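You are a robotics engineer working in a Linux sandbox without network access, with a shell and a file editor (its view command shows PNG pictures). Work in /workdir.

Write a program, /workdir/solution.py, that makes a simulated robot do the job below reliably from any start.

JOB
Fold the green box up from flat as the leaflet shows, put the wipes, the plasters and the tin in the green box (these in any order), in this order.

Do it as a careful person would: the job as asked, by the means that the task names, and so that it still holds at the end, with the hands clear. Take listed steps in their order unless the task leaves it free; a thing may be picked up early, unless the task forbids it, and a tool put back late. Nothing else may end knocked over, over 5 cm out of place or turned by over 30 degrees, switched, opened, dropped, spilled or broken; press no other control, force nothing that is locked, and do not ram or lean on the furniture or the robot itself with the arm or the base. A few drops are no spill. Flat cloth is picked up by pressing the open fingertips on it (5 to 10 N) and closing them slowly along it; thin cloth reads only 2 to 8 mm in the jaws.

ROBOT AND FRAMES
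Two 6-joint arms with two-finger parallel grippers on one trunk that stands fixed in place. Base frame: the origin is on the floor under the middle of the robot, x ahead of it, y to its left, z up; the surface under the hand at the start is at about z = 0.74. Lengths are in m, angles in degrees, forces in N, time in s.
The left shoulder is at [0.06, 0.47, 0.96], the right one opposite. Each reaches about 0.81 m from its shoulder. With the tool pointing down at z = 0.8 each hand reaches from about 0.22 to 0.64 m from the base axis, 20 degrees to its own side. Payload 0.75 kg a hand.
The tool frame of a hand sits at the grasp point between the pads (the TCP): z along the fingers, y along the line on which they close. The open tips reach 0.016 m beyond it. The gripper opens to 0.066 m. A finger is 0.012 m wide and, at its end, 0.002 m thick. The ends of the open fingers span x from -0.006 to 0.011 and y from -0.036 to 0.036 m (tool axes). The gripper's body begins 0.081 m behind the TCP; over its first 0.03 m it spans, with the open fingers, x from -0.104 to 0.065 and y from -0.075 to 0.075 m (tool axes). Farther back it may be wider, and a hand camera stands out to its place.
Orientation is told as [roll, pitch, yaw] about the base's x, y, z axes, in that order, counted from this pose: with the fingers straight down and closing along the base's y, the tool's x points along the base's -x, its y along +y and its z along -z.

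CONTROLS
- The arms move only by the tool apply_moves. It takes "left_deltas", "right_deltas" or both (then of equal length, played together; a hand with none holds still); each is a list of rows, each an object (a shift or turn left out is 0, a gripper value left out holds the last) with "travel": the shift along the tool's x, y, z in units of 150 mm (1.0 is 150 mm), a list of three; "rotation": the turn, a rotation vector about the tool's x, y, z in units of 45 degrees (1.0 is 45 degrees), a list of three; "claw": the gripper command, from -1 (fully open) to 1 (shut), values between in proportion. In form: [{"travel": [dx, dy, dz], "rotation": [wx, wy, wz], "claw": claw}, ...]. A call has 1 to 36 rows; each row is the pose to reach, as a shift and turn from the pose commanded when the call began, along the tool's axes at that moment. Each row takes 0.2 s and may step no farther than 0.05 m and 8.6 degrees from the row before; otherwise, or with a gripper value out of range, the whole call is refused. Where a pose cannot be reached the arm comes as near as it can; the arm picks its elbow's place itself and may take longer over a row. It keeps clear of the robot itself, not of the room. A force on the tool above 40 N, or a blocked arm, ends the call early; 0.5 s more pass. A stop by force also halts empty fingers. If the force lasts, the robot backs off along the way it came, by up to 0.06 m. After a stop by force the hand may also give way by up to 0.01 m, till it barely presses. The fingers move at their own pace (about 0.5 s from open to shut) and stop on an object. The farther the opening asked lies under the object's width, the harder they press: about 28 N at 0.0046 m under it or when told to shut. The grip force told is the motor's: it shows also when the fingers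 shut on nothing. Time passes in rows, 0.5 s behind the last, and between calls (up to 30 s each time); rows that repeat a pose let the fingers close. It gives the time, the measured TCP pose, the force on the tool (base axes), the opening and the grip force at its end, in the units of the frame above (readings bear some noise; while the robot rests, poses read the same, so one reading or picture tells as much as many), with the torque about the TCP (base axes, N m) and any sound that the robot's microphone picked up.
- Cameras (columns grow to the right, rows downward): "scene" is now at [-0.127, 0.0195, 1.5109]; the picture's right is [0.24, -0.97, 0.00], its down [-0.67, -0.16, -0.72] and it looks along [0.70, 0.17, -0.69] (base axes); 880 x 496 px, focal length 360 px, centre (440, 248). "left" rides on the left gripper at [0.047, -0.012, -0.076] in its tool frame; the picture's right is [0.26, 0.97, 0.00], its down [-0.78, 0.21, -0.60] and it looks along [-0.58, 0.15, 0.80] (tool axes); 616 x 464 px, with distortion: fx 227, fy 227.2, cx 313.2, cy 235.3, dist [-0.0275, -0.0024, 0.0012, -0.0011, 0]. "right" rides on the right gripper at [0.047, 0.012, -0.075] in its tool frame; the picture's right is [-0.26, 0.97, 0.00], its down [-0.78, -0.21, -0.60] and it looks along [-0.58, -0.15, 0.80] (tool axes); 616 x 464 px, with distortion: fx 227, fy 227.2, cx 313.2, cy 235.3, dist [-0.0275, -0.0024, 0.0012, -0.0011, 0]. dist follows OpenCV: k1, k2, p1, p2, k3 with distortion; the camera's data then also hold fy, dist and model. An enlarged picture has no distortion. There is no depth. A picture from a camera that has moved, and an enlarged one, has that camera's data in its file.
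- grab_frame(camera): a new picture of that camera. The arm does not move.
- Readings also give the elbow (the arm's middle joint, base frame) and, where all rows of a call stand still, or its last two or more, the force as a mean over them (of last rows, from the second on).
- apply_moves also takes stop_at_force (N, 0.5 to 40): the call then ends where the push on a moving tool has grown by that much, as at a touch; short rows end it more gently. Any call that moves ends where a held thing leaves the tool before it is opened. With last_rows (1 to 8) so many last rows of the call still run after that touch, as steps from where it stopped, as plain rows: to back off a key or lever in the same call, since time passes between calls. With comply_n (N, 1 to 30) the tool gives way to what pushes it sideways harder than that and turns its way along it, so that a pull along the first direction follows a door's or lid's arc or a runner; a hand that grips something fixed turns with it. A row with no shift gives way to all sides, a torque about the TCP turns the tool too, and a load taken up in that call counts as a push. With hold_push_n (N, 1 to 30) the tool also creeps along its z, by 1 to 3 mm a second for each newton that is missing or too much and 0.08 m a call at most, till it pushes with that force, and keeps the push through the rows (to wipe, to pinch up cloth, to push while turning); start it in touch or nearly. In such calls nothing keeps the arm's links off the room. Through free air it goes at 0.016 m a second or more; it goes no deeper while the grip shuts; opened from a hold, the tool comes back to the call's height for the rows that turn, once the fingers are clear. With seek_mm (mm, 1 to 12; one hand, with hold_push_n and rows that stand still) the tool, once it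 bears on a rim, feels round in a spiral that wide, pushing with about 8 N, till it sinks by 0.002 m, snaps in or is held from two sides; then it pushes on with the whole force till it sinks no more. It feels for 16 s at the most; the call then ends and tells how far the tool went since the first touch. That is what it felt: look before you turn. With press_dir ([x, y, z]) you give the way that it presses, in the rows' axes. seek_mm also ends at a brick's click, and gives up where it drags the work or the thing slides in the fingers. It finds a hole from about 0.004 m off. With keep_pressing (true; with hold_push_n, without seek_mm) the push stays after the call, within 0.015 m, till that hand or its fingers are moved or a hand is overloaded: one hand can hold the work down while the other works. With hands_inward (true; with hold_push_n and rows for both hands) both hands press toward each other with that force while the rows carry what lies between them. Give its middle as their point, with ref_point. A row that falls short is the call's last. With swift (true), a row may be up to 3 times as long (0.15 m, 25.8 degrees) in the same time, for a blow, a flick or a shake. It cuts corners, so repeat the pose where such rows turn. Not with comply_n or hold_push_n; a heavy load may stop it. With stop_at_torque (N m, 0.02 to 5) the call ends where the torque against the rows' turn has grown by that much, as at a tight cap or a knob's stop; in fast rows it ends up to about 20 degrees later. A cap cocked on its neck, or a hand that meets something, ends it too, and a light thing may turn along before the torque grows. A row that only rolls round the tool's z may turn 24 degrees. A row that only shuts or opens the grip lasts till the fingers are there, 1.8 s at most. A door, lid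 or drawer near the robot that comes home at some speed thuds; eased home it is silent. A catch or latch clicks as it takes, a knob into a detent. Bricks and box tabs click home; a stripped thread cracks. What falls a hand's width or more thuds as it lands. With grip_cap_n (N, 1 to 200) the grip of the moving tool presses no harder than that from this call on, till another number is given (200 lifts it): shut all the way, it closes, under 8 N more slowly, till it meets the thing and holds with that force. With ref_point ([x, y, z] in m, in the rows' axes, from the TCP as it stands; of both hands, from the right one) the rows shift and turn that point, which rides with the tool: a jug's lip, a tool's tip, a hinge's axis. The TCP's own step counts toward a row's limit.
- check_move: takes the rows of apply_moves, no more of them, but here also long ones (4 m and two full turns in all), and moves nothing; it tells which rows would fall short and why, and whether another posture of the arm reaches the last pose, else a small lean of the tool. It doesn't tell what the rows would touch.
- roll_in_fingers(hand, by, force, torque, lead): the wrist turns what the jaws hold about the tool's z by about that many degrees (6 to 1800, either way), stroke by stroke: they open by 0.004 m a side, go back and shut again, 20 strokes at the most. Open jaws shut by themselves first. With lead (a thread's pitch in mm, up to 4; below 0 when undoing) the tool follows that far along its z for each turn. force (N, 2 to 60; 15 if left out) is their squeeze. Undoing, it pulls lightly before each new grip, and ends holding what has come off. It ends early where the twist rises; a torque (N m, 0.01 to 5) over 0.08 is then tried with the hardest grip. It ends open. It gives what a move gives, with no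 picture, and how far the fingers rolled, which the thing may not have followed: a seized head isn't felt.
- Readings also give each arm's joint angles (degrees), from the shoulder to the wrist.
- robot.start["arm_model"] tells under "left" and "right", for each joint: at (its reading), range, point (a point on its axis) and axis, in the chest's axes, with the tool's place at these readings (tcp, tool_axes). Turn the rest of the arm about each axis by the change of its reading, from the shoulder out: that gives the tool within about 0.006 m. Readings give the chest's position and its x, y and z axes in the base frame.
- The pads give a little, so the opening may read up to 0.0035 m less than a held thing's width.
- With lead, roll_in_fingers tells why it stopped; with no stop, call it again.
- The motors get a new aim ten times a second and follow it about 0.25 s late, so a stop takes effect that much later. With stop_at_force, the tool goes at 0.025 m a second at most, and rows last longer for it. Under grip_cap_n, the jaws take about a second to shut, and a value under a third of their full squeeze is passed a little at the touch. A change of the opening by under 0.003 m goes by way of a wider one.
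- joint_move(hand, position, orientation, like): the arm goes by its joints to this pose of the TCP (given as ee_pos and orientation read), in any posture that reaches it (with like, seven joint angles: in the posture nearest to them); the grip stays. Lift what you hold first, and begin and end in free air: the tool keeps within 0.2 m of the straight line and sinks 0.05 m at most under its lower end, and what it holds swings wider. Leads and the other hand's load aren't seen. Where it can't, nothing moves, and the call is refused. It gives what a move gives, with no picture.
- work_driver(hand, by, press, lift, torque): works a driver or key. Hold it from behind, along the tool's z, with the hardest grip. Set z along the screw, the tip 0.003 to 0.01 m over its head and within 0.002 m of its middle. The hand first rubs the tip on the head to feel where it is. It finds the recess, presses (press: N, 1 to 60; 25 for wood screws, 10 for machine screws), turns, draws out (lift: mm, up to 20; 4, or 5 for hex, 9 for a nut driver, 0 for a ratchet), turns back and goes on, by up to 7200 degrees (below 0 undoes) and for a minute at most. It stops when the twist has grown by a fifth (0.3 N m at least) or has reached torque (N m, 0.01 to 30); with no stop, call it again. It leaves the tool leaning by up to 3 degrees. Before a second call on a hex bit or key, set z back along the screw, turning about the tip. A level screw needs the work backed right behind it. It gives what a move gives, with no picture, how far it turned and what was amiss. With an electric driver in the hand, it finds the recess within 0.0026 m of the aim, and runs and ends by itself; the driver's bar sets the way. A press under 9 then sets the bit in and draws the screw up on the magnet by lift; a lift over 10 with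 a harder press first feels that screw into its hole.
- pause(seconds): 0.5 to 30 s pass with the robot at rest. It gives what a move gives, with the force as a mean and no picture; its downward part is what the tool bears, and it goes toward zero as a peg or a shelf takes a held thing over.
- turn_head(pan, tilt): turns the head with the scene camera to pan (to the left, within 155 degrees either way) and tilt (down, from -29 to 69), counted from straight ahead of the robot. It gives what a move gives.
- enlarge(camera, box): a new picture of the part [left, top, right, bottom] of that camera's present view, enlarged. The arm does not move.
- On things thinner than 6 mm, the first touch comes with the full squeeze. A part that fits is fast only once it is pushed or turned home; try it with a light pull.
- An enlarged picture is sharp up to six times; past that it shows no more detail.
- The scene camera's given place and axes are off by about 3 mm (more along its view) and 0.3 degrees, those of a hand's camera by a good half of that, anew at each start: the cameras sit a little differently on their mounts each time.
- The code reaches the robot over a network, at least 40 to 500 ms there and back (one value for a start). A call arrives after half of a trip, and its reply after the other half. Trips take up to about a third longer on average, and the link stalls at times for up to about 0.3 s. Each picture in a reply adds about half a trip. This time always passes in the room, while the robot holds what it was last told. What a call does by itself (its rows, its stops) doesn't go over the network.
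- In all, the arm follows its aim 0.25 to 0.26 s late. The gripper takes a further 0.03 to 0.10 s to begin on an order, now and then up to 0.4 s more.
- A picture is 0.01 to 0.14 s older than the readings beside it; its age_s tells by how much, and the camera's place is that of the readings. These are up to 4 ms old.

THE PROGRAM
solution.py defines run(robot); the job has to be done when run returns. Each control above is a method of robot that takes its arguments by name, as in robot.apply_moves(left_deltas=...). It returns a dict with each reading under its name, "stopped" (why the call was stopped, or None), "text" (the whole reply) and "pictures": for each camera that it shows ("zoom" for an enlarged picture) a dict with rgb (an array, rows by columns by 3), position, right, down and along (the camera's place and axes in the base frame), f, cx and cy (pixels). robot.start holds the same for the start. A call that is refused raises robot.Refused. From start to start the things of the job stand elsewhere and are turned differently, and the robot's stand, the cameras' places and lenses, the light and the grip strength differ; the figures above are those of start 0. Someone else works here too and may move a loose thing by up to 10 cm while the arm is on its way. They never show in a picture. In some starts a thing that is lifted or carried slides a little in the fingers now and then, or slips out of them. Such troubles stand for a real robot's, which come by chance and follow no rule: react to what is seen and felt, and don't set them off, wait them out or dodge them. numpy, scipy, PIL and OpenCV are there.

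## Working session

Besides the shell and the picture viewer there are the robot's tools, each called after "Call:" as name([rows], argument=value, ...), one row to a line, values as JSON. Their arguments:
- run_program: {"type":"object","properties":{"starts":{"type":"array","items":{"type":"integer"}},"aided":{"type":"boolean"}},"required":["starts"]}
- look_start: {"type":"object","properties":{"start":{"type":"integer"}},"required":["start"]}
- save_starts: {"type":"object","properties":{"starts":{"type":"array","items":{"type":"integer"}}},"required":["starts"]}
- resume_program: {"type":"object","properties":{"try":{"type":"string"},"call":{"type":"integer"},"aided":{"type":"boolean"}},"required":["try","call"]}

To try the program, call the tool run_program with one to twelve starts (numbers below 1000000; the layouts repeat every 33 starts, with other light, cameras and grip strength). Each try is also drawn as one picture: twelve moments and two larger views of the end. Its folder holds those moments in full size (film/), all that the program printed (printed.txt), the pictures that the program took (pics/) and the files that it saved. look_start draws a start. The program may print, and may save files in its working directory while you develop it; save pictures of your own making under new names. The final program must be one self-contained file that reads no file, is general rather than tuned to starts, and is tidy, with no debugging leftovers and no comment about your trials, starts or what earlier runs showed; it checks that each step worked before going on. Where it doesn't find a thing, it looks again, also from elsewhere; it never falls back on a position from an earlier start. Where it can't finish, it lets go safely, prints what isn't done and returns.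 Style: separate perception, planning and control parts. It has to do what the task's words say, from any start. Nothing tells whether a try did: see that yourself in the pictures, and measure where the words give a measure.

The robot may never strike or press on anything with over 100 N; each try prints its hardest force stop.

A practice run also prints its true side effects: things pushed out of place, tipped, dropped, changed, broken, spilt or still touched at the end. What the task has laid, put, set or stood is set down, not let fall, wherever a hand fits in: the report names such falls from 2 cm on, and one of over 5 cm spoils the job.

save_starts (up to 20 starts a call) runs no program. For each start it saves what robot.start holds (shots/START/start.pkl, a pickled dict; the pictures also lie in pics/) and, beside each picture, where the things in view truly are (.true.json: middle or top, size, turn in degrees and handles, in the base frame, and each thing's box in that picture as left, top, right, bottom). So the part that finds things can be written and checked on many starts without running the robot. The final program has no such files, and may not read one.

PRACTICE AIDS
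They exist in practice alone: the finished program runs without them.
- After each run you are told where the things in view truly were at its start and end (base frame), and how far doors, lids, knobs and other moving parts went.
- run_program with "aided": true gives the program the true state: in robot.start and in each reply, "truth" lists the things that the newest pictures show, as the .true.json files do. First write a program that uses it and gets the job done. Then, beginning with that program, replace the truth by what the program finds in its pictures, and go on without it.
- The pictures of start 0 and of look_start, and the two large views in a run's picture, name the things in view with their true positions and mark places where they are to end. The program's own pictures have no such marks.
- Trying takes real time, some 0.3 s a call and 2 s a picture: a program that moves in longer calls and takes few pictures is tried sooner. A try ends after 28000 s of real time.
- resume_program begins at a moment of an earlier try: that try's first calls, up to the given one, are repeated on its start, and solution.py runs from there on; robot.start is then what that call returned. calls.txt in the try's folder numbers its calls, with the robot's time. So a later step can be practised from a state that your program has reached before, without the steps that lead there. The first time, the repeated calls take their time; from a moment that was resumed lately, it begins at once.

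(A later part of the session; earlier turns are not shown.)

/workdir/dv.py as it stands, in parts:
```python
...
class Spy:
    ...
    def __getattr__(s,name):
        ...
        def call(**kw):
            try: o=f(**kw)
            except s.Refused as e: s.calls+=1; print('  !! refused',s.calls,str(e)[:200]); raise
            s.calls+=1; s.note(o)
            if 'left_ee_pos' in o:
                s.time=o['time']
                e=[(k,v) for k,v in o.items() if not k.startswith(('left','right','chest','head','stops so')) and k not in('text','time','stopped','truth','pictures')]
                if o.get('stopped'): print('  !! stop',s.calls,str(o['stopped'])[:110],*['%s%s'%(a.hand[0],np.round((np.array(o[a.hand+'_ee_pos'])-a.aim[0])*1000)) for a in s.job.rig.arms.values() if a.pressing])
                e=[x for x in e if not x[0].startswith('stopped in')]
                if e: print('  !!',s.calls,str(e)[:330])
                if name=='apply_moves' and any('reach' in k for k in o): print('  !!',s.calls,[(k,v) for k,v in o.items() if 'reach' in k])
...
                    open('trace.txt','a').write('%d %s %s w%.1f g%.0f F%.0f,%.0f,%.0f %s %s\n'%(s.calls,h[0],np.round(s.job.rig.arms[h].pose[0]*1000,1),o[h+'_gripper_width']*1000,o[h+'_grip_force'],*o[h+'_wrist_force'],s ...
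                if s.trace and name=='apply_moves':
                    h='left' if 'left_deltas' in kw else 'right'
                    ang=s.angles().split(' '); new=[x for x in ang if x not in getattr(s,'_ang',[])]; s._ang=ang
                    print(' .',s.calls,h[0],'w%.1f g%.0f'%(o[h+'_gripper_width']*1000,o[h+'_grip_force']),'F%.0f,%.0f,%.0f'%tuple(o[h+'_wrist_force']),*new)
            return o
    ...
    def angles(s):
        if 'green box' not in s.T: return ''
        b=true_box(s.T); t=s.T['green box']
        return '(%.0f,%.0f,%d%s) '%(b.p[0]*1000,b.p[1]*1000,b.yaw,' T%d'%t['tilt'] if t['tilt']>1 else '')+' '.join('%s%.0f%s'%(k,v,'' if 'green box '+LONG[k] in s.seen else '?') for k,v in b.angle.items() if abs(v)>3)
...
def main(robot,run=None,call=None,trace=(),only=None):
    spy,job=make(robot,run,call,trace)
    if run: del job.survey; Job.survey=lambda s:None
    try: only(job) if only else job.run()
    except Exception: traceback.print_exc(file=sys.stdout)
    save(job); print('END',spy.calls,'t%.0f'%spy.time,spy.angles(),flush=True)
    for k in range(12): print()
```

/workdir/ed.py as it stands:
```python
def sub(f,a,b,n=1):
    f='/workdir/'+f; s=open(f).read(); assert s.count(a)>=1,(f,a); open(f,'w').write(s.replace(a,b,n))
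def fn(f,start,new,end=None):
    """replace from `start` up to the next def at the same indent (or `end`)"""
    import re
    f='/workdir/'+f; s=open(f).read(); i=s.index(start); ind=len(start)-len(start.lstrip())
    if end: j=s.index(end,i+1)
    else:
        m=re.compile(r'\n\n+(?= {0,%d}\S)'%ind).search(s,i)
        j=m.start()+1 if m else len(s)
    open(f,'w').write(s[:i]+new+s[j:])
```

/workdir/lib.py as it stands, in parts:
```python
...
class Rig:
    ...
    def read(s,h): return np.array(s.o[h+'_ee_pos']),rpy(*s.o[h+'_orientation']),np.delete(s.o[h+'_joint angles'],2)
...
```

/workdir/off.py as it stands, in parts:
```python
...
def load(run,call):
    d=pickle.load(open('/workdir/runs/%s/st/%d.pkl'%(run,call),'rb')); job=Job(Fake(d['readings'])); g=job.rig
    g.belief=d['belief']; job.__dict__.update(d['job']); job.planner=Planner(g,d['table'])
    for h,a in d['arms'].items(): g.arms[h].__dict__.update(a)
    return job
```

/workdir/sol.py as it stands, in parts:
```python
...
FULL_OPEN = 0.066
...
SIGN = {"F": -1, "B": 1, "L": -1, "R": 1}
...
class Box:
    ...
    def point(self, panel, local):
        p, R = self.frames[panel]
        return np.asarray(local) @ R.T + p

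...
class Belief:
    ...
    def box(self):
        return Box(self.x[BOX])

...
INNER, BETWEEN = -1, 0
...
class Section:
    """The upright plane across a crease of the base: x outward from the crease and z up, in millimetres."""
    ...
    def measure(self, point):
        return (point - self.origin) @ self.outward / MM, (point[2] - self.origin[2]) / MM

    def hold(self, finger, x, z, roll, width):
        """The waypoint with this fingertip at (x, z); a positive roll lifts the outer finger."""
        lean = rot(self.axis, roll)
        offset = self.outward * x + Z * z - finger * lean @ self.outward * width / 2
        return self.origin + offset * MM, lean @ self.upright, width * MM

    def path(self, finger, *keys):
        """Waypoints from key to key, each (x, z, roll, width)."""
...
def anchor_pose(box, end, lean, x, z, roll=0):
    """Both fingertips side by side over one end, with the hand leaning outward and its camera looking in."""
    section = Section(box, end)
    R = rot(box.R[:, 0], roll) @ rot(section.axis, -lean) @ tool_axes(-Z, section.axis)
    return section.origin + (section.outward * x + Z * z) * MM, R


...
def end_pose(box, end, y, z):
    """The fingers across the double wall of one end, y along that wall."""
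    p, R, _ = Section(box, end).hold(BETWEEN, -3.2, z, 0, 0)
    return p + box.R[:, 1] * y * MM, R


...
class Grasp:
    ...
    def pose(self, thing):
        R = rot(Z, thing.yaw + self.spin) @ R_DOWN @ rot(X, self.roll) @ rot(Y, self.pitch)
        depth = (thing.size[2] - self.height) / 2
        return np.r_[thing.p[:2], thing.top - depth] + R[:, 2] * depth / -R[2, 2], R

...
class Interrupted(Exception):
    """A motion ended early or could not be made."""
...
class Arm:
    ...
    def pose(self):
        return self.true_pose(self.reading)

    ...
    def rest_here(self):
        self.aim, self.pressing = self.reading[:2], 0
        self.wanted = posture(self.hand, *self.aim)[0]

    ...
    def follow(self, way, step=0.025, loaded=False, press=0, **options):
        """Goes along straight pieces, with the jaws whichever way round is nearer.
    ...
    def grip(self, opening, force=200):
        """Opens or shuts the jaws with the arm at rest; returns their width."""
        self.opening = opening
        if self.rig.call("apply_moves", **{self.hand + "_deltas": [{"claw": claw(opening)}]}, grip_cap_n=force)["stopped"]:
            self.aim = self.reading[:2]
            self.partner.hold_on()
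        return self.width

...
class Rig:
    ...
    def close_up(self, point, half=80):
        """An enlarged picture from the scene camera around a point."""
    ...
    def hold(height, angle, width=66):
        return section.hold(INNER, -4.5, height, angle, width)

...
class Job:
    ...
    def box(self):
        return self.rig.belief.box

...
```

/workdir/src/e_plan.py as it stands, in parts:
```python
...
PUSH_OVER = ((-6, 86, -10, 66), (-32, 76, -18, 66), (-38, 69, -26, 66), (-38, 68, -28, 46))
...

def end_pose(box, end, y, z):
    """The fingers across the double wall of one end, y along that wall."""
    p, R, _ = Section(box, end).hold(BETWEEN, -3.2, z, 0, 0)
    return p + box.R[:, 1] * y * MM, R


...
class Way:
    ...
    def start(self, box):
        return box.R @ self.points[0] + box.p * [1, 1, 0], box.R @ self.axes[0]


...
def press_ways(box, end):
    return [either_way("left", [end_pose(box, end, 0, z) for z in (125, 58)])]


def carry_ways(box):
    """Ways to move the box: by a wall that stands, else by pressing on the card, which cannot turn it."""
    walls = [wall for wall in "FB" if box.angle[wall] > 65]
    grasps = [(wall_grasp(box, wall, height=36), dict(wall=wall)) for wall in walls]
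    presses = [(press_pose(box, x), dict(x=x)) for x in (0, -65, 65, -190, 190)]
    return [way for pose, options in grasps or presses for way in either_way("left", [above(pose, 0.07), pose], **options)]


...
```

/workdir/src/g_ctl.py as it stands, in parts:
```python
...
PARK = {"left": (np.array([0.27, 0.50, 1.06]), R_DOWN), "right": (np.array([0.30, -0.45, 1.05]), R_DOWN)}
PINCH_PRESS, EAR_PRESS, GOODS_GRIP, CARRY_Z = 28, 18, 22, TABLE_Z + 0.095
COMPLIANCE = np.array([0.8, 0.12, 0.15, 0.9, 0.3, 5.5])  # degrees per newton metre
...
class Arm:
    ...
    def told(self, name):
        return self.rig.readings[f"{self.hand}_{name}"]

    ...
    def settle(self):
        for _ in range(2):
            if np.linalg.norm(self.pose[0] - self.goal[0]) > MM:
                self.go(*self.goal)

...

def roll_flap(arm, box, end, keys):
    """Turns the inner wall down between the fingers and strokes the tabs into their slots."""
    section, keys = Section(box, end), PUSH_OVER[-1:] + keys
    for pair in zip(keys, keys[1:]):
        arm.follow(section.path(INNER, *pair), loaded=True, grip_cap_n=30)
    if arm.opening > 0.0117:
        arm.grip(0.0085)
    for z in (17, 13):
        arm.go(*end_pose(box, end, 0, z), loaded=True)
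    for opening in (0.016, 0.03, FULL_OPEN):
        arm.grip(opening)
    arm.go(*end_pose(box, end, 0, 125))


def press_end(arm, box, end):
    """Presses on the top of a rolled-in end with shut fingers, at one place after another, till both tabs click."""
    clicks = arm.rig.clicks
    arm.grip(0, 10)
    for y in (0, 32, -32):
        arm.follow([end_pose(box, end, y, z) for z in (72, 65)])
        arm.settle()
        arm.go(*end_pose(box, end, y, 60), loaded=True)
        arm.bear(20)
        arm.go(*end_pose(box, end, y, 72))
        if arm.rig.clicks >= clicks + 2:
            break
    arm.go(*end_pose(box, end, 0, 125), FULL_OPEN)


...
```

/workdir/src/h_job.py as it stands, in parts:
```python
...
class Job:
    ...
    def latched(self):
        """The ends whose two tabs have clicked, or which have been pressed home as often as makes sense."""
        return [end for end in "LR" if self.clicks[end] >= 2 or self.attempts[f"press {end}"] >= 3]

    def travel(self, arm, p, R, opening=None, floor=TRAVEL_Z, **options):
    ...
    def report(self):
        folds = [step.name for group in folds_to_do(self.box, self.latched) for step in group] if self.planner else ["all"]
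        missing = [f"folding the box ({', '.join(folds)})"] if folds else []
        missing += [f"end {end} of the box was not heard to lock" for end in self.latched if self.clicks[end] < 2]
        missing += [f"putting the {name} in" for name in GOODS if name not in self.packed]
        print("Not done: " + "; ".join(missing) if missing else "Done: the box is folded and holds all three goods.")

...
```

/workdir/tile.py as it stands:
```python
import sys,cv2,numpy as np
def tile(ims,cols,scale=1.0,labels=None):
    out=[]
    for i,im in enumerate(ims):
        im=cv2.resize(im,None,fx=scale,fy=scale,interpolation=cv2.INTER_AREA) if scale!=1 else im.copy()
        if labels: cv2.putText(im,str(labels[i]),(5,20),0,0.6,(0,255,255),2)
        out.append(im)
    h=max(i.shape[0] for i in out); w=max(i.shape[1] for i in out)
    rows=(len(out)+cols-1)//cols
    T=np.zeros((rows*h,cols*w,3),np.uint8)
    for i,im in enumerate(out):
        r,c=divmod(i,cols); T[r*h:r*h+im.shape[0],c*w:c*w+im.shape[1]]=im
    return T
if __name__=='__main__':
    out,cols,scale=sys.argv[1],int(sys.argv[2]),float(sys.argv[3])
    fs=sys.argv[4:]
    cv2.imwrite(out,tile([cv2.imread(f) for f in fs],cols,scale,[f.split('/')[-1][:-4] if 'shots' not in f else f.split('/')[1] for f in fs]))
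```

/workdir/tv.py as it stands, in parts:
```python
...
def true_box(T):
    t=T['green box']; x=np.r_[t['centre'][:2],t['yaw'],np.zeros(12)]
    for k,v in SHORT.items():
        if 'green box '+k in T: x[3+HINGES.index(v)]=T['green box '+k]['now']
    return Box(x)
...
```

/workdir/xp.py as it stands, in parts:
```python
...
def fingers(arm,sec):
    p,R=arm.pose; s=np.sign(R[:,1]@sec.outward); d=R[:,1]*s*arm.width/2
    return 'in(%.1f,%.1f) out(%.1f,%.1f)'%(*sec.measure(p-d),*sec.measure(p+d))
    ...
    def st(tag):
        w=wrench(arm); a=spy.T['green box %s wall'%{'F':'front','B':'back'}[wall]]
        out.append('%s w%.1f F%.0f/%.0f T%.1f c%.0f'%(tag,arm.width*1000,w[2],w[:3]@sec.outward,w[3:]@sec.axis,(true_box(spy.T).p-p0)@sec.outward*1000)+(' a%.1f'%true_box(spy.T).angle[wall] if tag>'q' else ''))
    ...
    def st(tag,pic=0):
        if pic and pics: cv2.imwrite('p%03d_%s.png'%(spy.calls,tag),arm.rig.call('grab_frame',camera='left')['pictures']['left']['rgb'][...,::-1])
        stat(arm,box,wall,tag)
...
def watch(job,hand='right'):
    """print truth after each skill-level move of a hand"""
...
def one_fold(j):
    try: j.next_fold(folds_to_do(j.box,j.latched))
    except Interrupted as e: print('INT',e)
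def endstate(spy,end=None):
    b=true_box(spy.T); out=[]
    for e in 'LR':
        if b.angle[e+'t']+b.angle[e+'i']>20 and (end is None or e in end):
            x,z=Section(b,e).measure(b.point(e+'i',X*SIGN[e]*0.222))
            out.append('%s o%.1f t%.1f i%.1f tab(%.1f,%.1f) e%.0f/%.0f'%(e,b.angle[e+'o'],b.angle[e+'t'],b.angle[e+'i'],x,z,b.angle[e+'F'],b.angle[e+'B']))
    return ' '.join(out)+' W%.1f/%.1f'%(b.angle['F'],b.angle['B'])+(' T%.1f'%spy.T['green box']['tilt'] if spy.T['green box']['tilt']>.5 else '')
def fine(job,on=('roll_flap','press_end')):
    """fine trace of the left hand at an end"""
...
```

Call:
resume_program(try="083_start20", call=426, aided=true)

```text
start 20: the program ran to its end; ended at 645 s after 44 calls; force stops 0; side effects: none; picture: runs/084_start20/film.png
truly, at the start (base frame, m): green box middle [0.281, 0.18, 0.741], turned -8.0 degrees; wipes middle [0.438, -0.088, 0.762], turned -49.0 degrees; green box inside top [0.282, 0.183, 0.743], turned -8.0 degrees; plasters middle [0.495, -0.031, 0.759], turned -45.0 degrees; tin middle [0.551, 0.025, 0.761], turned -45.0 degrees; green box front wall middle [0.269, 0.09, 0.741], turned to 0.0 degrees (shut 90.0, open 0.0); green box right front ear middle [0.39, 0.074, 0.741], turned to 0.0 degrees (shut 90.0, open 0.0); green box back wall middle [0.294, 0.269, 0.741], turned to 0.0 degrees (shut 90.0, open 0.0); green box right outer wall middle [0.408, 0.161, 0.741], turned to 0.0 degrees (shut 90.0, open 0.0); green box right back ear middle [0.415, 0.25, 0.741], turned to 0.0 degrees (shut 90.0, open 0.0); green box left outer wall middle [0.155, 0.198, 0.741], turned to 0.0 degrees (shut 90.0, open 0.0); small bamboo board middle [0.498, -0.028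, 0.743], turned -45.0 degrees; green box right wall top middle [0.44, 0.157, 0.741], turned to 0.0 degrees (shut 90.0, open 0.0); green box left front ear middle [0.148, 0.109, 0.741], turned to 0.0 degrees (shut 90.0, open 0.0); green box left back ear middle [0.173, 0.285, 0.741], turned to 0.0 degrees (shut 90.0, open 0.0); green box right inner wall middle [0.471, 0.152, 0.741], turned to 0.0 degrees (shut 90.0, open 0.0)
truly, at the end (base frame, m): green box middle [0.347, 0.14, 0.741], turned 51.0 degrees; wipes middle [0.438, -0.088, 0.762], turned -49.0 degrees; green box inside top [0.344, 0.142, 0.743], turned 51.0 degrees; plasters middle [0.495, -0.031, 0.759], turned -45.0 degrees; tin middle [0.551, 0.025, 0.761], turned -45.0 degrees; green box right wall top middle [0.407, 0.213, 0.8], turned to 80.9 degrees (shut 90.0, open 0.0); green box left wall top middle [0.286, 0.066, 0.8], turned to 82.0 degrees (shut 90.0, open 0.0); green box right inner wall middle [0.405, 0.21, 0.772], turned to 98.3 degrees (shut 90.0, open 0.0); green box right outer wall middle [0.409, 0.216, 0.771], turned to 89.6 degrees (shut 90.0, open 0.0); green box right front ear middle [0.434, 0.191, 0.77], turned to 89.5 degrees (shut 90.0, open 0.0); green box right back ear middle [0.38, 0.236, 0.77], turned to 89.5 degrees (shut 90.0, open 0.0); green box left inner wall middle [0.289, 0.069, 0.772], turned to 97.2 degrees (shut 90.0, open 0.0); green box left outer wall middle [0.284, 0.063, 0.771], turned to 89.5 degrees (shut 90.0, open 0.0); green box left front ear middle [0.314, 0.044, 0.77], turned to 89.5 degrees (shut 90.0, open 0.0); green box left back ear middle [0.259, 0.089, 0.77], turned to 89.5 degrees (shut 90.0, open 0.0); green box front wall middle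 [0.395, 0.1, 0.771], turned to 88.2 degrees (shut 90.0, open 0.0)
truly, parts that move: green box front wall turns from 90 (shut) to 0 (open) degrees: 0 at the start, 0 to 141.6 on the way, 88.2 at the end; green box right front ear turns from 90 (shut) to 0 (open) degrees: 0 at the start, -8.9 to 150.6 on the way, 89.5 at the end; green box back wall turns from 90 (shut) to 0 (open) degrees: 0 at the start, 0 to 142 on the way, 87.4 at the end; green box right outer wall turns from 90 (shut) to 0 (open) degrees: 0 at the start, 0 to 94.6 on the way, 89.6 at the end; green box right back ear turns from 90 (shut) to 0 (open) degrees: 0 at the start, -9.7 to 150.4 on the way, 89.5 at the end; green box left outer wall turns from 90 (shut) to 0 (open) degrees: 0 at the start, 0 to 94.2 on the way, 89.5 at the end; green box right wall top turns from 90 (shut) to 0 (open) degrees: 0 at the start, -0.1 to 100 on the way, 80.9 at the end; green box left front ear turns from 90 (shut) to 0 (open) degrees: 0 at the start, -8.9 to 148.5 on the way, 89.5 at the end
427 t0 tuck R {'lean': 15} | (348,142,51) F89 LF90 RF85 B87 LB90? RB84 Lo90 Lt82 Li98 Ro44
  calib right [ 0.6 -0.2 -0.2 -3.1  1.2 -1.8 -1.1  7.  -2.   0.2  0.3  0.2]
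   see 432 slr s430 d0.06 L err -1.6 5.7 0.4 
   see 444 slr s288 d0.08 err -1.5 4.6 0.5 Ri-3
  . 448 w46.3 g0 in(-37.8,61.2) out(3.7,40.7) F3/1 R o90.4 t78.7 i9.2 tab(-66.0,61.0) e90/90 W88.7/87.4
  . 449 w42.5 g0 in(-37.5,51.5) out(2.4,36.9) F0/0 R o90.3 t92.8 i9.8 tab(-64.5,44.5) e90/90 W88.7/87.4
  . 450 w36.8 g1 in(-33.5,43.8) out(2.2,34.9) F2/-0 R o90.4 t100.0 i18.1 tab(-58.9,28.7) e90/90 W88.7/87.4
  . 451 w36.7 g1 in(-35.0,30.2) out(1.5,26.3) F4/1 R o90.4 t100.0 i34.4 tab(-48.9,15.3) e90/90 W88.7/87.4
  . 452 w36.7 g1 in(-35.4,19.4) out(1.3,19.5) F3/-1 R o90.4 t99.8 i44.3 tab(-41.3,8.9) e90/90 W88.7/87.4
  . 453 w29.4 g1 in(-28.0,14.2) out(1.4,14.1) F4/-0 R o90.4 t99.6 i55.4 tab(-31.7,3.3) e90/90 W88.7/87.4
  . 454 w24.0 g10 in(-22.5,14.7) out(1.5,14.8) F-1/-2 R o89.0 t97.6 i63.0 tab(-26.3,2.1) e90/90 W88.7/87.4
  . 455 w17.4 g4 in(-15.9,17.2) out(1.5,17.1) F-3/-1 R o89.0 t78.4 i91.0 tab(-17.5,1.9) e90/90 W88.7/87.4 T1.0
  !! stop 456 stopped in row 2 (left hand): the held thing left the tool; the commanded pose is now the measured one r[ 4.  4. 11.]
  . 456 w12.2 g0 in(-9.9,20.0) out(2.3,20.0) F0/-0 R o89.6 t79.7 i99.5 tab(-7.6,0.5) e90/90 W88.2/87.4 T1.0
  !! 458 [('heard', 'click, click')]
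  . 458 w12.1 g0 in(-9.2,21.0) out(2.9,21.0) F-2/1 R o89.6 t80.4 i98.8 tab(-7.6,0.4) e90/90 W88.2/87.4 T1.0
  . 459 w9.1 g4 in(-7.3,21.4) out(1.8,21.4) F-0/1 R o89.7 t80.7 i99.6 tab(-6.5,0.3) e90/90 W88.2/87.4 T1.0
  . 460 w9.1 g4 in(-7.4,18.4) out(1.7,18.4) F1/-0 R o89.7 t80.7 i99.6 tab(-6.5,0.3) e90/90 W88.2/87.4 T1.0
  . 461 w9.3 g4 in(-7.7,15.9) out(1.6,15.9) F5/1 R o89.7 t80.7 i99.6 tab(-6.5,0.3) e90/90 W88.2/87.4
  . 462 w16.2 g0 in(-11.8,15.8) out(4.4,15.7) F0/1 R o89.6 t80.9 i98.3 tab(-7.6,0.4) e90/90 W88.2/87.4
  . 463 w30.3 g0 in(-17.7,15.8) out(12.6,15.9) F1/-1 R o89.6 t80.9 i98.3 tab(-7.6,0.4) e90/90 W88.2/87.4
  . 464 w65.7 g0 in(-36.4,15.8) out(29.3,15.7) F0/-1 R o89.6 t80.9 i98.3 tab(-7.6,0.4) e90/90 W88.2/87.4
  . 465 w65.7 g0 in(-36.4,124.2) out(29.3,124.5) F-1/-1 R o89.6 t80.9 i98.3 tab(-7.6,0.4) e90/90 W88.2/87.4
   see 470 slr s389 d0.04 err -1.4 4.9 -0.2 Ri-8
   see 470 slr s395 d0.04 err -1.4 4.8 -0.3 RF-9 RB-9
END 470 t644 (347,140,51) F88 LF90 RF90 B87? LB90 RB90 Lo90 Lt82 Li97 Ro90 Rt81 Ri98
```

```bash
cd /workdir
python3 - <<'EOF'
import re
s=open('dv.py').read()
s=s.replace("""                if s.trace and name=='apply_moves':""","""                if name=='apply_moves' and 'green box' in s.T:
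                    h='left' if 'left_deltas' in kw else 'right'; b=true_box(s.T)
                    tabs=' '.join('%stab(%.1f,%.1f)'%(e,*Section(b,e).measure(b.point(e+'i',X*SIGN[e]*0.222))) for e in 'LR' if b.angle[e+'t']>20)
                    open('trace.txt','a').write('%d %s %s w%.1f g%.0f F%.0f,%.0f,%.0f %s %s\\n'%(s.calls,h[0],np.round(s.job.rig.arms[h].pose[0]*1000,1),o[h+'_gripper_width']*1000,o[h+'_grip_force'],*o[h+'_wrist_force'],s.angles(),tabs))
                if s.trace and name=='apply_moves':""")
open('dv.py','w').write(s)
EOF
cat >> xp.py <<'EOF'
def midway(job,run,look,call):
    """take up a run in the middle of a skill, just after a stop"""
    spy=job.rig.robot; job.rig.belief=pickle.load(open('/workdir/runs/%s/looks/%d.pkl'%(run,look),'rb'))['post']
    job.rig.readings=spy.start; spy.calls=call; job.rig.close_up(job.box.p)
    for a in job.rig.arms.values(): a.rest_here()
EOF
cat > solution.py <<'EOF'
import sys; sys.path.insert(0,'/workdir')
import dv,xp,sol
from xp import *
def go(j):
    xp.midway(j,'083_start20',441,451); xp.fine(j); a=j.left; box=j.box; end='R'; sec=Section(box,end); spy=j.rig.robot
    print('start',fingers(a,sec),a.width,endstate(spy))
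    j.right.opening=0.05; j.right.go(*anchor_pose(box,'L',15,-3.5,59),press=12); xp.fine.st['end']=end
    a.opening=a.width
    a.go(*sec.hold(INNER,-10,21,0,12.5),loaded=True)
    for w in (0.016,0.012,0.016,0.011,0.016,0.010):
        a.grip(w)
    for z in (17,13): a.go(*end_pose(box,end,0,z),loaded=True)
    a.grip(0.016)
def run(robot): dv.main(robot,'083_start20',426,only=go)
EOF
```

```text
(no output)
```

Call:
resume_program(try="083_start20", call=451, aided=true)

```text
start 20: the program ran to its end; ended at 642 s after 13 calls; force stops 0; side effects: gift left roll is still touched; picture: runs/085_start20/film.png
truly, at the start (base frame, m): green box middle [0.281, 0.18, 0.741], turned -8.0 degrees; wipes middle [0.438, -0.088, 0.762], turned -49.0 degrees; green box inside top [0.282, 0.183, 0.743], turned -8.0 degrees; plasters middle [0.495, -0.031, 0.759], turned -45.0 degrees; tin middle [0.551, 0.025, 0.761], turned -45.0 degrees; green box front wall middle [0.269, 0.09, 0.741], turned to 0.0 degrees (shut 90.0, open 0.0); green box right front ear middle [0.39, 0.074, 0.741], turned to 0.0 degrees (shut 90.0, open 0.0); green box back wall middle [0.294, 0.269, 0.741], turned to 0.0 degrees (shut 90.0, open 0.0); green box right outer wall middle [0.408, 0.161, 0.741], turned to 0.0 degrees (shut 90.0, open 0.0); green box right back ear middle [0.415, 0.25, 0.741], turned to 0.0 degrees (shut 90.0, open 0.0); green box left outer wall middle [0.155, 0.198, 0.741], turned to 0.0 degrees (shut 90.0, open 0.0); small bamboo board middle [0.498, -0.028, 0.743], turned -45.0 degrees; green box right wall top middle [0.44, 0.157, 0.741], turned to 0.0 degrees (shut 90.0, open 0.0); green box left front ear middle [0.148, 0.109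, 0.741], turned to 0.0 degrees (shut 90.0, open 0.0); green box left back ear middle [0.173, 0.285, 0.741], turned to 0.0 degrees (shut 90.0, open 0.0); green box right inner wall middle [0.471, 0.152, 0.741], turned to 0.0 degrees (shut 90.0, open 0.0)
truly, at the end (base frame, m): green box middle [0.347, 0.142, 0.741], turned 52.0 degrees; wipes middle [0.438, -0.088, 0.762], turned -49.0 degrees; green box inside top [0.344, 0.145, 0.743], turned 52.0 degrees; plasters middle [0.495, -0.031, 0.759], turned -45.0 degrees; tin middle [0.551, 0.025, 0.761], turned -45.0 degrees; green box right inner wall middle [0.404, 0.214, 0.773], turned to 108.8 degrees (shut 90.0, open 0.0); green box right outer wall middle [0.408, 0.22, 0.771], turned to 89.8 degrees (shut 90.0, open 0.0); green box left wall top middle [0.288, 0.068, 0.8], turned to 82.1 degrees (shut 90.0, open 0.0); green box right wall top middle [0.406, 0.217, 0.801], turned to 69.7 degrees (shut 90.0, open 0.0); green box right front ear middle [0.433, 0.195, 0.77], turned to 89.6 degrees (shut 90.0, open 0.0); green box right back ear middle [0.378, 0.239, 0.771], turned to 89.6 degrees (shut 90.0, open 0.0); green box left inner wall middle [0.29, 0.071, 0.772], turned to 97.1 degrees (shut 90.0, open 0.0); green box left outer wall middle [0.286, 0.066, 0.771], turned to 89.9 degrees (shut 90.0, open 0.0); green box left front ear middle [0.315, 0.046, 0.77], turned to 89.6 degrees (shut 90.0, open 0.0); green box left back ear middle [0.26, 0.09, 0.771], turned to 89.6 degrees (shut 90.0, open 0.0); green box front wall middle [0.396, 0.104, 0.771], turned to 88.6 degrees (shut 90.0, open 0.0)
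truly, parts that move: green box front wall turns from 90 (shut) to 0 (open) degrees: 0 at the start, 0 to 88.7 on the way, 88.6 at the end; green box right front ear turns from 90 (shut) to 0 (open) degrees: 0 at the start, 0 to 90 on the way, 89.6 at the end; green box back wall turns from 90 (shut) to 0 (open) degrees: 0 at the start, 0 to 87.4 on the way, 87 at the end; green box right outer wall turns from 90 (shut) to 0 (open) degrees: 0 at the start, 0 to 90.5 on the way, 89.8 at the end; green box right back ear turns from 90 (shut) to 0 (open) degrees: 0 at the start, 0 to 90.1 on the way, 89.6 at the end; green box left outer wall turns from 90 (shut) to 0 (open) degrees: 0 at the start, 0 to 90.4 on the way, 89.9 at the end; green box right wall top turns from 90 (shut) to 0 (open) degrees: 0 at the start, 0 to 99.3 on the way, 69.7 at the end; green box left front ear turns from 90 (shut) to 0 (open) degrees: 0 at the start, 0 to 90 on the way, 89.6 at the end
start in(-10.8,16.9) out(5.7,16.9) 0.0165 L o89.5 t82.0 i97.2 tab(-7.7,0.2) e90/90 R o89.8 t69.6 i109.0 tab(-7.9,1.7) e90/90 W88.7/87.0
  . 454 w12.6 g0 in(-10.0,22.6) out(2.6,22.6) F-2/1 R o89.8 t69.6 i108.9 tab(-8.0,1.7) e90/90 W88.7/87.0
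  . 455 w15.6 g0 in(-12.3,23.9) out(3.3,23.8) F-1/-0 R o89.8 t69.6 i108.9 tab(-8.0,1.7) e90/90 W88.7/87.0
  . 456 w11.5 g0 in(-9.6,24.4) out(1.9,24.3) F-1/1 R o89.8 t69.5 i108.9 tab(-8.1,1.7) e90/90 W88.7/87.0
  . 457 w15.6 g0 in(-12.4,24.9) out(3.2,24.8) F-2/1 R o89.8 t69.6 i108.9 tab(-8.0,1.7) e90/90 W88.7/87.0
  . 458 w10.9 g0 in(-9.4,25.0) out(1.5,24.9) F-3/1 R o89.8 t69.6 i108.8 tab(-8.1,1.7) e90/90 W88.6/87.0
  . 459 w15.8 g0 in(-12.0,25.3) out(3.8,25.2) F-2/0 R o89.8 t69.6 i108.8 tab(-8.1,1.7) e90/90 W88.6/87.0
  . 460 w10.1 g1 in(-8.8,25.5) out(1.3,25.4) F-1/1 R o89.8 t70.3 i108.3 tab(-7.9,1.6) e90/90 W88.6/87.0
  . 461 w10.5 g2 in(-8.7,21.8) out(1.8,21.8) F4/-0 R o89.8 t70.3 i108.3 tab(-7.9,1.6) e90/90 W88.6/87.0
  . 462 w10.5 g4 in(-8.6,16.9) out(1.9,16.9) F5/-0 R o89.8 t70.3 i108.3 tab(-7.9,1.6) e90/90 W88.6/87.0
  . 463 w16.2 g0 in(-11.4,16.5) out(4.8,16.5) F1/-0 R o89.8 t69.7 i108.8 tab(-8.0,1.6) e90/90 W88.6/87.0
END 463 t642 (347,142,52) F89 LF90 RF90 B87? LB90 RB90 Lo90 Lt82 Li97 Ro90 Rt70 Ri109
```

```bash
cd /workdir; cat > solution.py <<'EOF'
import sys; sys.path.insert(0,'/workdir')
import dv,xp,sol
from xp import *
def go(j):
    xp.midway(j,'083_start20',441,451); xp.fine(j); a=j.left; box=j.box; end='R'; sec=Section(box,end); spy=j.rig.robot
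    j.right.opening=0.05; j.right.go(*anchor_pose(box,'L',15,-3.5,59),press=12); xp.fine.st['end']=end
    a.opening=a.width
    a.go(*sec.hold(INNER,-10,19,0,12.5),loaded=True)
    for w in (0.0085,0.016,0.0075,0.016,0.006,0.016,0.004,0.016):
        a.grip(w)
        if j.rig.clicks: break
    a.grip(0.016)
def run(robot): dv.main(robot,'083_start20',426,only=go)
EOF
```

```text
(no output)
```

Call:
resume_program(try="083_start20", call=451, aided=true)

```text
start 20: the program ran to its end; ended at 642 s after 13 calls; force stops 0; side effects: gift right side is still touched; gift right inner is still touched; gift left roll is still touched; picture: runs/086_start20/film.png
truly, at the start (base frame, m): green box middle [0.281, 0.18, 0.741], turned -8.0 degrees; wipes middle [0.438, -0.088, 0.762], turned -49.0 degrees; green box inside top [0.282, 0.183, 0.743], turned -8.0 degrees; plasters middle [0.495, -0.031, 0.759], turned -45.0 degrees; tin middle [0.551, 0.025, 0.761], turned -45.0 degrees; green box front wall middle [0.269, 0.09, 0.741], turned to 0.0 degrees (shut 90.0, open 0.0); green box right front ear middle [0.39, 0.074, 0.741], turned to 0.0 degrees (shut 90.0, open 0.0); green box back wall middle [0.294, 0.269, 0.741], turned to 0.0 degrees (shut 90.0, open 0.0); green box right outer wall middle [0.408, 0.161, 0.741], turned to 0.0 degrees (shut 90.0, open 0.0); green box right back ear middle [0.415, 0.25, 0.741], turned to 0.0 degrees (shut 90.0, open 0.0); green box left outer wall middle [0.155, 0.198, 0.741], turned to 0.0 degrees (shut 90.0, open 0.0); small bamboo board middle [0.498, -0.028, 0.743], turned -45.0 degrees; green box right wall top middle [0.44, 0.157, 0.741], turned to 0.0 degrees (shut 90.0, open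 0.0); green box left front ear middle [0.148, 0.109, 0.741], turned to 0.0 degrees (shut 90.0, open 0.0); green box left back ear middle [0.173, 0.285, 0.741], turned to 0.0 degrees (shut 90.0, open 0.0); green box right inner wall middle [0.471, 0.152, 0.741], turned to 0.0 degrees (shut 90.0, open 0.0)
truly, at the end (base frame, m): green box middle [0.348, 0.143, 0.742], turned 51.0 degrees; wipes middle [0.438, -0.088, 0.762], turned -49.0 degrees; green box inside top [0.345, 0.145, 0.743], turned 51.0 degrees; plasters middle [0.495, -0.031, 0.759], turned -45.0 degrees; tin middle [0.551, 0.025, 0.761], turned -45.0 degrees; green box right inner wall middle [0.402, 0.211, 0.773], turned to 96.0 degrees (shut 90.0, open 0.0); green box right outer wall middle [0.41, 0.22, 0.771], turned to 89.1 degrees (shut 90.0, open 0.0); green box left wall top middle [0.288, 0.069, 0.8], turned to 82.5 degrees (shut 90.0, open 0.0); green box right wall top middle [0.408, 0.217, 0.801], turned to 73.9 degrees (shut 90.0, open 0.0); green box right front ear middle [0.435, 0.195, 0.771], turned to 89.5 degrees (shut 90.0, open 0.0); green box right back ear middle [0.38, 0.239, 0.771], turned to 89.5 degrees (shut 90.0, open 0.0); green box left inner wall middle [0.29, 0.072, 0.772], turned to 96.7 degrees (shut 90.0, open 0.0); green box left outer wall middle [0.286, 0.066, 0.771], turned to 89.6 degrees (shut 90.0, open 0.0); green box left back ear middle [0.26, 0.091, 0.771], turned to 89.5 degrees (shut 90.0, open 0.0); green box front wall middle [0.397, 0.103, 0.771], turned to 87.3 degrees (shut 90.0, open 0.0); green box back wall middle [0.299, 0.182, 0.771], turned to 87.0 degrees (shut 90.0, open 0.0)
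truly, parts that move: green box front wall turns from 90 (shut) to 0 (open) degrees: 0 at the start, 0 to 88.7 on the way, 87.3 at the end; green box right front ear turns from 90 (shut) to 0 (open) degrees: 0 at the start, 0 to 89.5 on the way, 89.5 at the end; green box back wall turns from 90 (shut) to 0 (open) degrees: 0 at the start, 0 to 87 on the way, 87 at the end; green box right outer wall turns from 90 (shut) to 0 (open) degrees: 0 at the start, 0 to 90 on the way, 89.1 at the end; green box right back ear turns from 90 (shut) to 0 (open) degrees: 0 at the start, 0 to 89.6 on the way, 89.5 at the end; green box left outer wall turns from 90 (shut) to 0 (open) degrees: 0 at the start, 0 to 90.4 on the way, 89.6 at the end; green box right wall top turns from 90 (shut) to 0 (open) degrees: 0 at the start, 0 to 74 on the way, 73.9 at the end; green box left front ear turns from 90 (shut) to 0 (open) degrees: 0 at the start, 0 to 0 on the way, 0 at the end
  . 454 w12.8 g0 in(-10.3,20.8) out(2.5,20.8) F-2/1 R o89.8 t69.6 i108.9 tab(-8.0,1.7) e85/90 W88.7/87.0
  . 455 w8.6 g14 in(-7.7,21.2) out(0.9,21.2) F-3/1 R o89.9 t70.9 i109.2 tab(-6.4,1.5) e85/90 W88.7/87.0
  . 456 w15.9 g1 in(-13.7,21.6) out(2.2,21.5) F-1/0 R o89.1 t72.9 i97.5 tab(-16.4,2.3) e85/90 W88.7/87.0
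  . 457 w8.9 g5 in(-7.8,22.3) out(1.1,22.3) F-0/2 R o90.0 t70.4 i109.6 tab(-6.5,1.5) e85/90 W88.7/87.0
  . 458 w16.6 g1 in(-14.0,22.5) out(2.6,22.4) F-1/1 R o89.1 t73.0 i96.5 tab(-17.3,2.5) e85/90 W88.6/87.0
  . 459 w8.8 g15 in(-7.4,23.0) out(1.4,22.9) F0/0 R o89.9 t72.0 i108.1 tab(-6.5,1.3) e85/90 W87.7/87.0
  . 460 w15.8 g1 in(-13.3,23.2) out(2.5,23.1) F-1/-0 R o89.1 t72.8 i97.3 tab(-16.7,2.4) e85/90 W87.7/87.0
  . 461 w8.6 g19 in(-7.2,23.6) out(1.4,23.5) F-0/1 R o89.9 t70.6 i109.5 tab(-6.4,1.5) e85/90 W87.3/87.0
  . 462 w18.4 g0 in(-13.8,23.9) out(4.6,23.8) F-1/-0 R o89.2 t74.0 i97.9 tab(-14.9,1.9) e85/90 W87.3/87.0
  . 463 w16.0 g1 in(-13.5,24.3) out(2.5,24.2) F-2/0 R o89.1 t73.9 i96.0 tab(-16.9,2.3) e85/90 W87.3/87.0
END 463 t642 (348,143,51) F87 LF90? RF85? B87 LB90 RB90 Lo90 Lt82 Li97 Ro89 Rt74 Ri96
```

```bash
cd /workdir; cat > solution.py <<'EOF'
import sys; sys.path.insert(0,'/workdir')
import dv,xp,sol
from xp import *
def go(j):
    xp.midway(j,'083_start20',441,451); xp.fine(j); a=j.left; box=j.box; end='R'; sec=Section(box,end); spy=j.rig.robot
    j.right.opening=0.05; j.right.go(*anchor_pose(box,'L',15,-3.5,59),press=12); xp.fine.st['end']=end
    a.opening=a.width
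    def at(z,r=0,x=-3.2,**k): a.go(*sec.hold(BETWEEN,x,z,r,0)[:2],loaded=True,**k)
    def reset(z,r=0,x=-3.2):
        if j.rig.clicks: raise Interrupted('clicked')
        a.grip(0.022); at(z,r,x)
    print('A clamp stroke'); at(32); a.grip(0.0085)
    for z in (24,16,8): at(z)
    print('B hard'); reset(34); a.grip(0,25)
    for z in (26,18,10): at(z)
    print('C loose'); reset(32); a.grip(0.0098)
    for z in (22,10): at(z)
    print('D close while sinking'); reset(30)
    a.follow([sec.hold(INNER,x,z,0,2.5-x) for x,z in ((-16,25),(-12.5,20),(-9,15),(-9,10))],loaded=True)
    print('E cocked'); reset(30,8,-1); a.grip(0,15)
    for z in (22,14,8): at(z,8,-1)
    a.grip(0.022)
def run(robot): dv.main(robot,'083_start20',426,only=go)
EOF
```

```text
(no output)
```

Call:
resume_program(try="083_start20", call=451, aided=true)

```text
start 20: the program ran to its end; ended at 643 s after 15 calls; force stops 0; side effects: gift right side is still touched; gift right inner is still touched; gift left roll is still touched; picture: runs/087_start20/film.png
truly, at the start (base frame, m): green box middle [0.281, 0.18, 0.741], turned -8.0 degrees; wipes middle [0.438, -0.088, 0.762], turned -49.0 degrees; green box inside top [0.282, 0.183, 0.743], turned -8.0 degrees; plasters middle [0.495, -0.031, 0.759], turned -45.0 degrees; tin middle [0.551, 0.025, 0.761], turned -45.0 degrees; green box front wall middle [0.269, 0.09, 0.741], turned to 0.0 degrees (shut 90.0, open 0.0); green box right front ear middle [0.39, 0.074, 0.741], turned to 0.0 degrees (shut 90.0, open 0.0); green box back wall middle [0.294, 0.269, 0.741], turned to 0.0 degrees (shut 90.0, open 0.0); green box right outer wall middle [0.408, 0.161, 0.741], turned to 0.0 degrees (shut 90.0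, open 0.0); green box right back ear middle [0.415, 0.25, 0.741], turned to 0.0 degrees (shut 90.0, open 0.0); green box left outer wall middle [0.155, 0.198, 0.741], turned to 0.0 degrees (shut 90.0, open 0.0); small bamboo board middle [0.498, -0.028, 0.743], turned -45.0 degrees; green box right wall top middle [0.44, 0.157, 0.741], turned to 0.0 degrees (shut 90.0, open 0.0); green box left front ear middle [0.148, 0.109, 0.741], turned to 0.0 degrees (shut 90.0, open 0.0); green box left back ear middle [0.173, 0.285, 0.741], turned to 0.0 degrees (shut 90.0, open 0.0); green box right inner wall middle [0.471, 0.152, 0.741], turned to 0.0 degrees (shut 90.0, open 0.0)
truly, at the end (base frame, m): green box middle [0.351, 0.143, 0.741], turned 51.0 degrees; wipes middle [0.438, -0.088, 0.762], turned -49.0 degrees; green box inside top [0.348, 0.146, 0.743], turned 51.0 degrees; plasters middle [0.495, -0.031, 0.759], turned -45.0 degrees; tin middle [0.551, 0.025, 0.761], turned -45.0 degrees; green box right inner wall middle [0.409, 0.214, 0.772], turned to 99.5 degrees (shut 90.0, open 0.0); green box right outer wall middle [0.413, 0.219, 0.771], turned to 90.0 degrees (shut 90.0, open 0.0); green box right wall top middle [0.411, 0.216, 0.8], turned to 80.9 degrees (shut 90.0, open 0.0); green box left wall top middle [0.29, 0.07, 0.8], turned to 82.5 degrees (shut 90.0, open 0.0); green box right front ear middle [0.439, 0.194, 0.771], turned to 89.6 degrees (shut 90.0, open 0.0); green box right back ear middle [0.383, 0.239, 0.771], turned to 89.6 degrees (shut 90.0, open 0.0); green box left inner wall middle [0.293, 0.072, 0.772], turned to 96.8 degrees (shut 90.0, open 0.0); green box left outer wall middle [0.288, 0.067, 0.771], turned to 89.5 degrees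 (shut 90.0, open 0.0); green box left back ear middle [0.263, 0.092, 0.771], turned to 89.5 degrees (shut 90.0, open 0.0); green box front wall middle [0.4, 0.103, 0.771], turned to 86.4 degrees (shut 90.0, open 0.0); green box back wall middle [0.302, 0.183, 0.771], turned to 86.5 degrees (shut 90.0, open 0.0)
truly, parts that move: green box front wall turns from 90 (shut) to 0 (open) degrees: 0 at the start, 0 to 88.7 on the way, 86.4 at the end; green box right front ear turns from 90 (shut) to 0 (open) degrees: 0 at the start, 0 to 89.6 on the way, 89.6 at the end; green box back wall turns from 90 (shut) to 0 (open) degrees: 0 at the start, 0 to 87 on the way, 86.5 at the end; green box right outer wall turns from 90 (shut) to 0 (open) degrees: 0 at the start, 0 to 90 on the way, 90 at the end; green box right back ear turns from 90 (shut) to 0 (open) degrees: 0 at the start, 0 to 89.6 on the way, 89.6 at the end; green box left outer wall turns from 90 (shut) to 0 (open) degrees: 0 at the start, 0 to 89.6 on the way, 89.5 at the end; green box right wall top turns from 90 (shut) to 0 (open) degrees: 0 at the start, 0 to 80.9 on the way, 80.9 at the end; green box left front ear turns from 90 (shut) to 0 (open) degrees: 0 at the start, 0 to 0 on the way, 0 at the end
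A clamp stroke
  . 454 w16.5 g0 in(-11.5,33.8) out(5.0,33.8) F-2/-0 R o89.8 t69.6 i108.9 tab(-8.0,1.7) e85/90 W88.7/87.0
  !! stop 455 stopped in row 1 (left hand): the held thing left the tool; the commanded pose is now the measured one r[2. 3. 9.]
  . 455 w12.4 g11 in(-10.5,35.7) out(1.9,35.7) F1/-0 R o89.3 t74.6 i97.1 tab(-15.1,1.8) e85/90 W88.0/87.0
  . 457 w11.5 g15 in(-9.1,34.7) out(2.4,34.7) F20/-1 R o89.3 t73.0 i100.2 tab(-13.5,1.8) e85/90 W88.0/87.0
  . 458 w12.1 g18 in(-9.6,32.2) out(2.5,32.2) F26/-1 R o89.3 t73.0 i100.2 tab(-13.5,1.8) e85/90 W88.0/87.0
  . 459 w12.7 g20 in(-10.2,27.1) out(2.5,27.1) F29/-1 R o89.3 t73.0 i100.3 tab(-13.4,1.8) e85/90 W88.0/87.0
B hard
  . 460 w21.8 g1 in(-17.3,26.7) out(4.5,26.7) F1/-0 R o88.4 t71.8 i89.8 tab(-25.0,5.1) e85/89 W88.0/87.0
  . 461 w22.0 g1 in(-17.0,34.5) out(5.0,34.4) F-2/-1 R o88.2 t72.7 i86.0 tab(-27.8,6.1) e85/89 W88.0/87.0 T2.0
  . 462 w12.1 g19 in(-7.8,35.2) out(4.3,35.2) F-1/1 R o89.3 t72.6 i100.5 tab(-13.6,1.9) e85/90 W88.0/87.0 T2.0
  . 463 w8.6 g23 in(-4.8,27.6) out(3.8,27.6) F4/1 R o89.9 t71.0 i109.1 tab(-6.4,1.5) e85/90 W86.4/86.5
  . 464 w8.7 g23 in(-4.7,27.1) out(4.0,27.1) F22/1 R o89.9 t73.5 i106.7 tab(-6.4,1.2) e85/90 W86.4/86.5
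  !! 465 [('heard', 'click, click')]
  . 465 w8.9 g24 in(-4.6,25.6) out(4.3,25.6) F29/0 R o90.0 t80.9 i99.5 tab(-6.4,0.3) e85/90 W86.4/86.5
C loose
Traceback (most recent call last):
  File "/workdir/dv.py", line 105, in main
    try: only(job) if only else job.run()
         ~~~~^^^^^
  File "solution.py", line 16, in go
    print('C loose'); reset(32); a.grip(0.0098)
                      ~~~~~^^^^
  File "solution.py", line 10, in reset
    if j.rig.clicks: raise Interrupted('clicked')
                     ^^^^^^^^^^^^^^^^^^^^^^^^^^^^
sol.Interrupted: clicked
END 465 t643 (351,143,51) F86 LF90? RF85? B86 LB90 RB90 Lo90 Lt82 Li97 Ro90 Rt81 Ri100
```

```bash
cd /workdir; cat > e1.py <<'EOF'
from ed import *
G,H,E='src/g_ctl.py','src/h_job.py','src/e_plan.py'
fn(G,'def roll_flap(','''def roll_flap(arm, box, end, keys):
    """Turns the inner wall down between the fingers, which takes its tabs over the base to their slots."""
    section, keys, clicks = Section(box, end), PUSH_OVER[-1:] + keys, arm.rig.clicks + 2
    for pair in zip(keys, keys[1:]):
        arm.follow(section.path(INNER, *pair), loaded=True, grip_cap_n=30)
    seat_tabs(arm, box, end, clicks)
''')
fn(G,'def press_end(','''def seat_tabs(arm, box, end, clicks):
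    """Clamps the double wall low down and drags it downward till the count of clicks is reached, then lets go."""
    if arm.rig.clicks < clicks:
        arm.go(*end_pose(box, end, 20), loaded=True)
        arm.grip(0, CLAMP)
    for z in range(14, -10, -3):
        if arm.rig.clicks >= clicks or arm.told("wrist_force")[2] > 32:
            break
        arm.go(*end_pose(box, end, z), loaded=True)
    arm.go(*end_pose(box, end, max(Section(box, end).measure(arm.pose[0])[1] - 2, 8)), loaded=True)
    for opening in (0.016, 0.03, FULL_OPEN):
        arm.grip(opening)
    arm.go(*end_pose(box, end, 125))


def press_end(arm, box, end):
    """Comes down astride a rolled-in end whose tabs have not clicked, and seats them."""
    arm.go(*end_pose(box, end, 72), 0.032)
    arm.settle()
    arm.go(*end_pose(box, end, 20))
    seat_tabs(arm, box, end, arm.rig.clicks + 2)
''')
sub(G,'PINCH_PRESS, EAR_PRESS, GOODS_GRIP, CARRY_Z = 28, 18, 22,','PINCH_PRESS, EAR_PRESS, CLAMP, GOODS_GRIP, CARRY_Z = 28, 18, 26, 22,')
fn(E,'def end_pose(','''def end_pose(box, end, z):
    """The fingers astride the double wall of one end."""
    return Section(box, end).hold(BETWEEN, -3.2, z, 0, 0)[:2]
''')
sub(E,'[end_pose(box, end, 0, z) for z in (125, 58)]','[end_pose(box, end, z) for z in (125, 15)]')
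sub(E,'if box.angle[wall] > 65]','if box.angle[wall] > 56]')
sub(H,'''        """The ends whose two tabs have clicked, or which have been pressed home as often as makes sense."""
        return [end for end in "LR" if self.clicks[end] >= 2 or self.attempts[f"press {end}"] >= 3]
''','''        """The ends whose two tabs have clicked."""
        return [end for end in "LR" if self.clicks[end] >= 2]
''')
sub(H,'''        missing += [f"end {end} of the box was not heard to lock" for end in self.latched if self.clicks[end] < 2]
''','')
EOF
python3 e1.py; python3 build.py; cat > solution.py <<'EOF'
import sys; sys.path.insert(0,'/workdir')
import dv,xp,sol
from xp import *
def curled(j): xp.fine(j); xp.one_fold(j)
def first(j): xp.watch(j); xp.one_fold(j)
def run(robot):
    if robot.start['time']<460: dv.main(robot,'083_start3',325,only=first,trace=('tuck',))
    else: dv.main(robot,'078_start25',368,only=curled)
EOF
sed -n '325p' runs/083_start3/calls.txt; sed -n 368p runs/078_start25/calls.txt
```

```text
325 447.5 s grab_frame
368 536.4 s grab_frame
```

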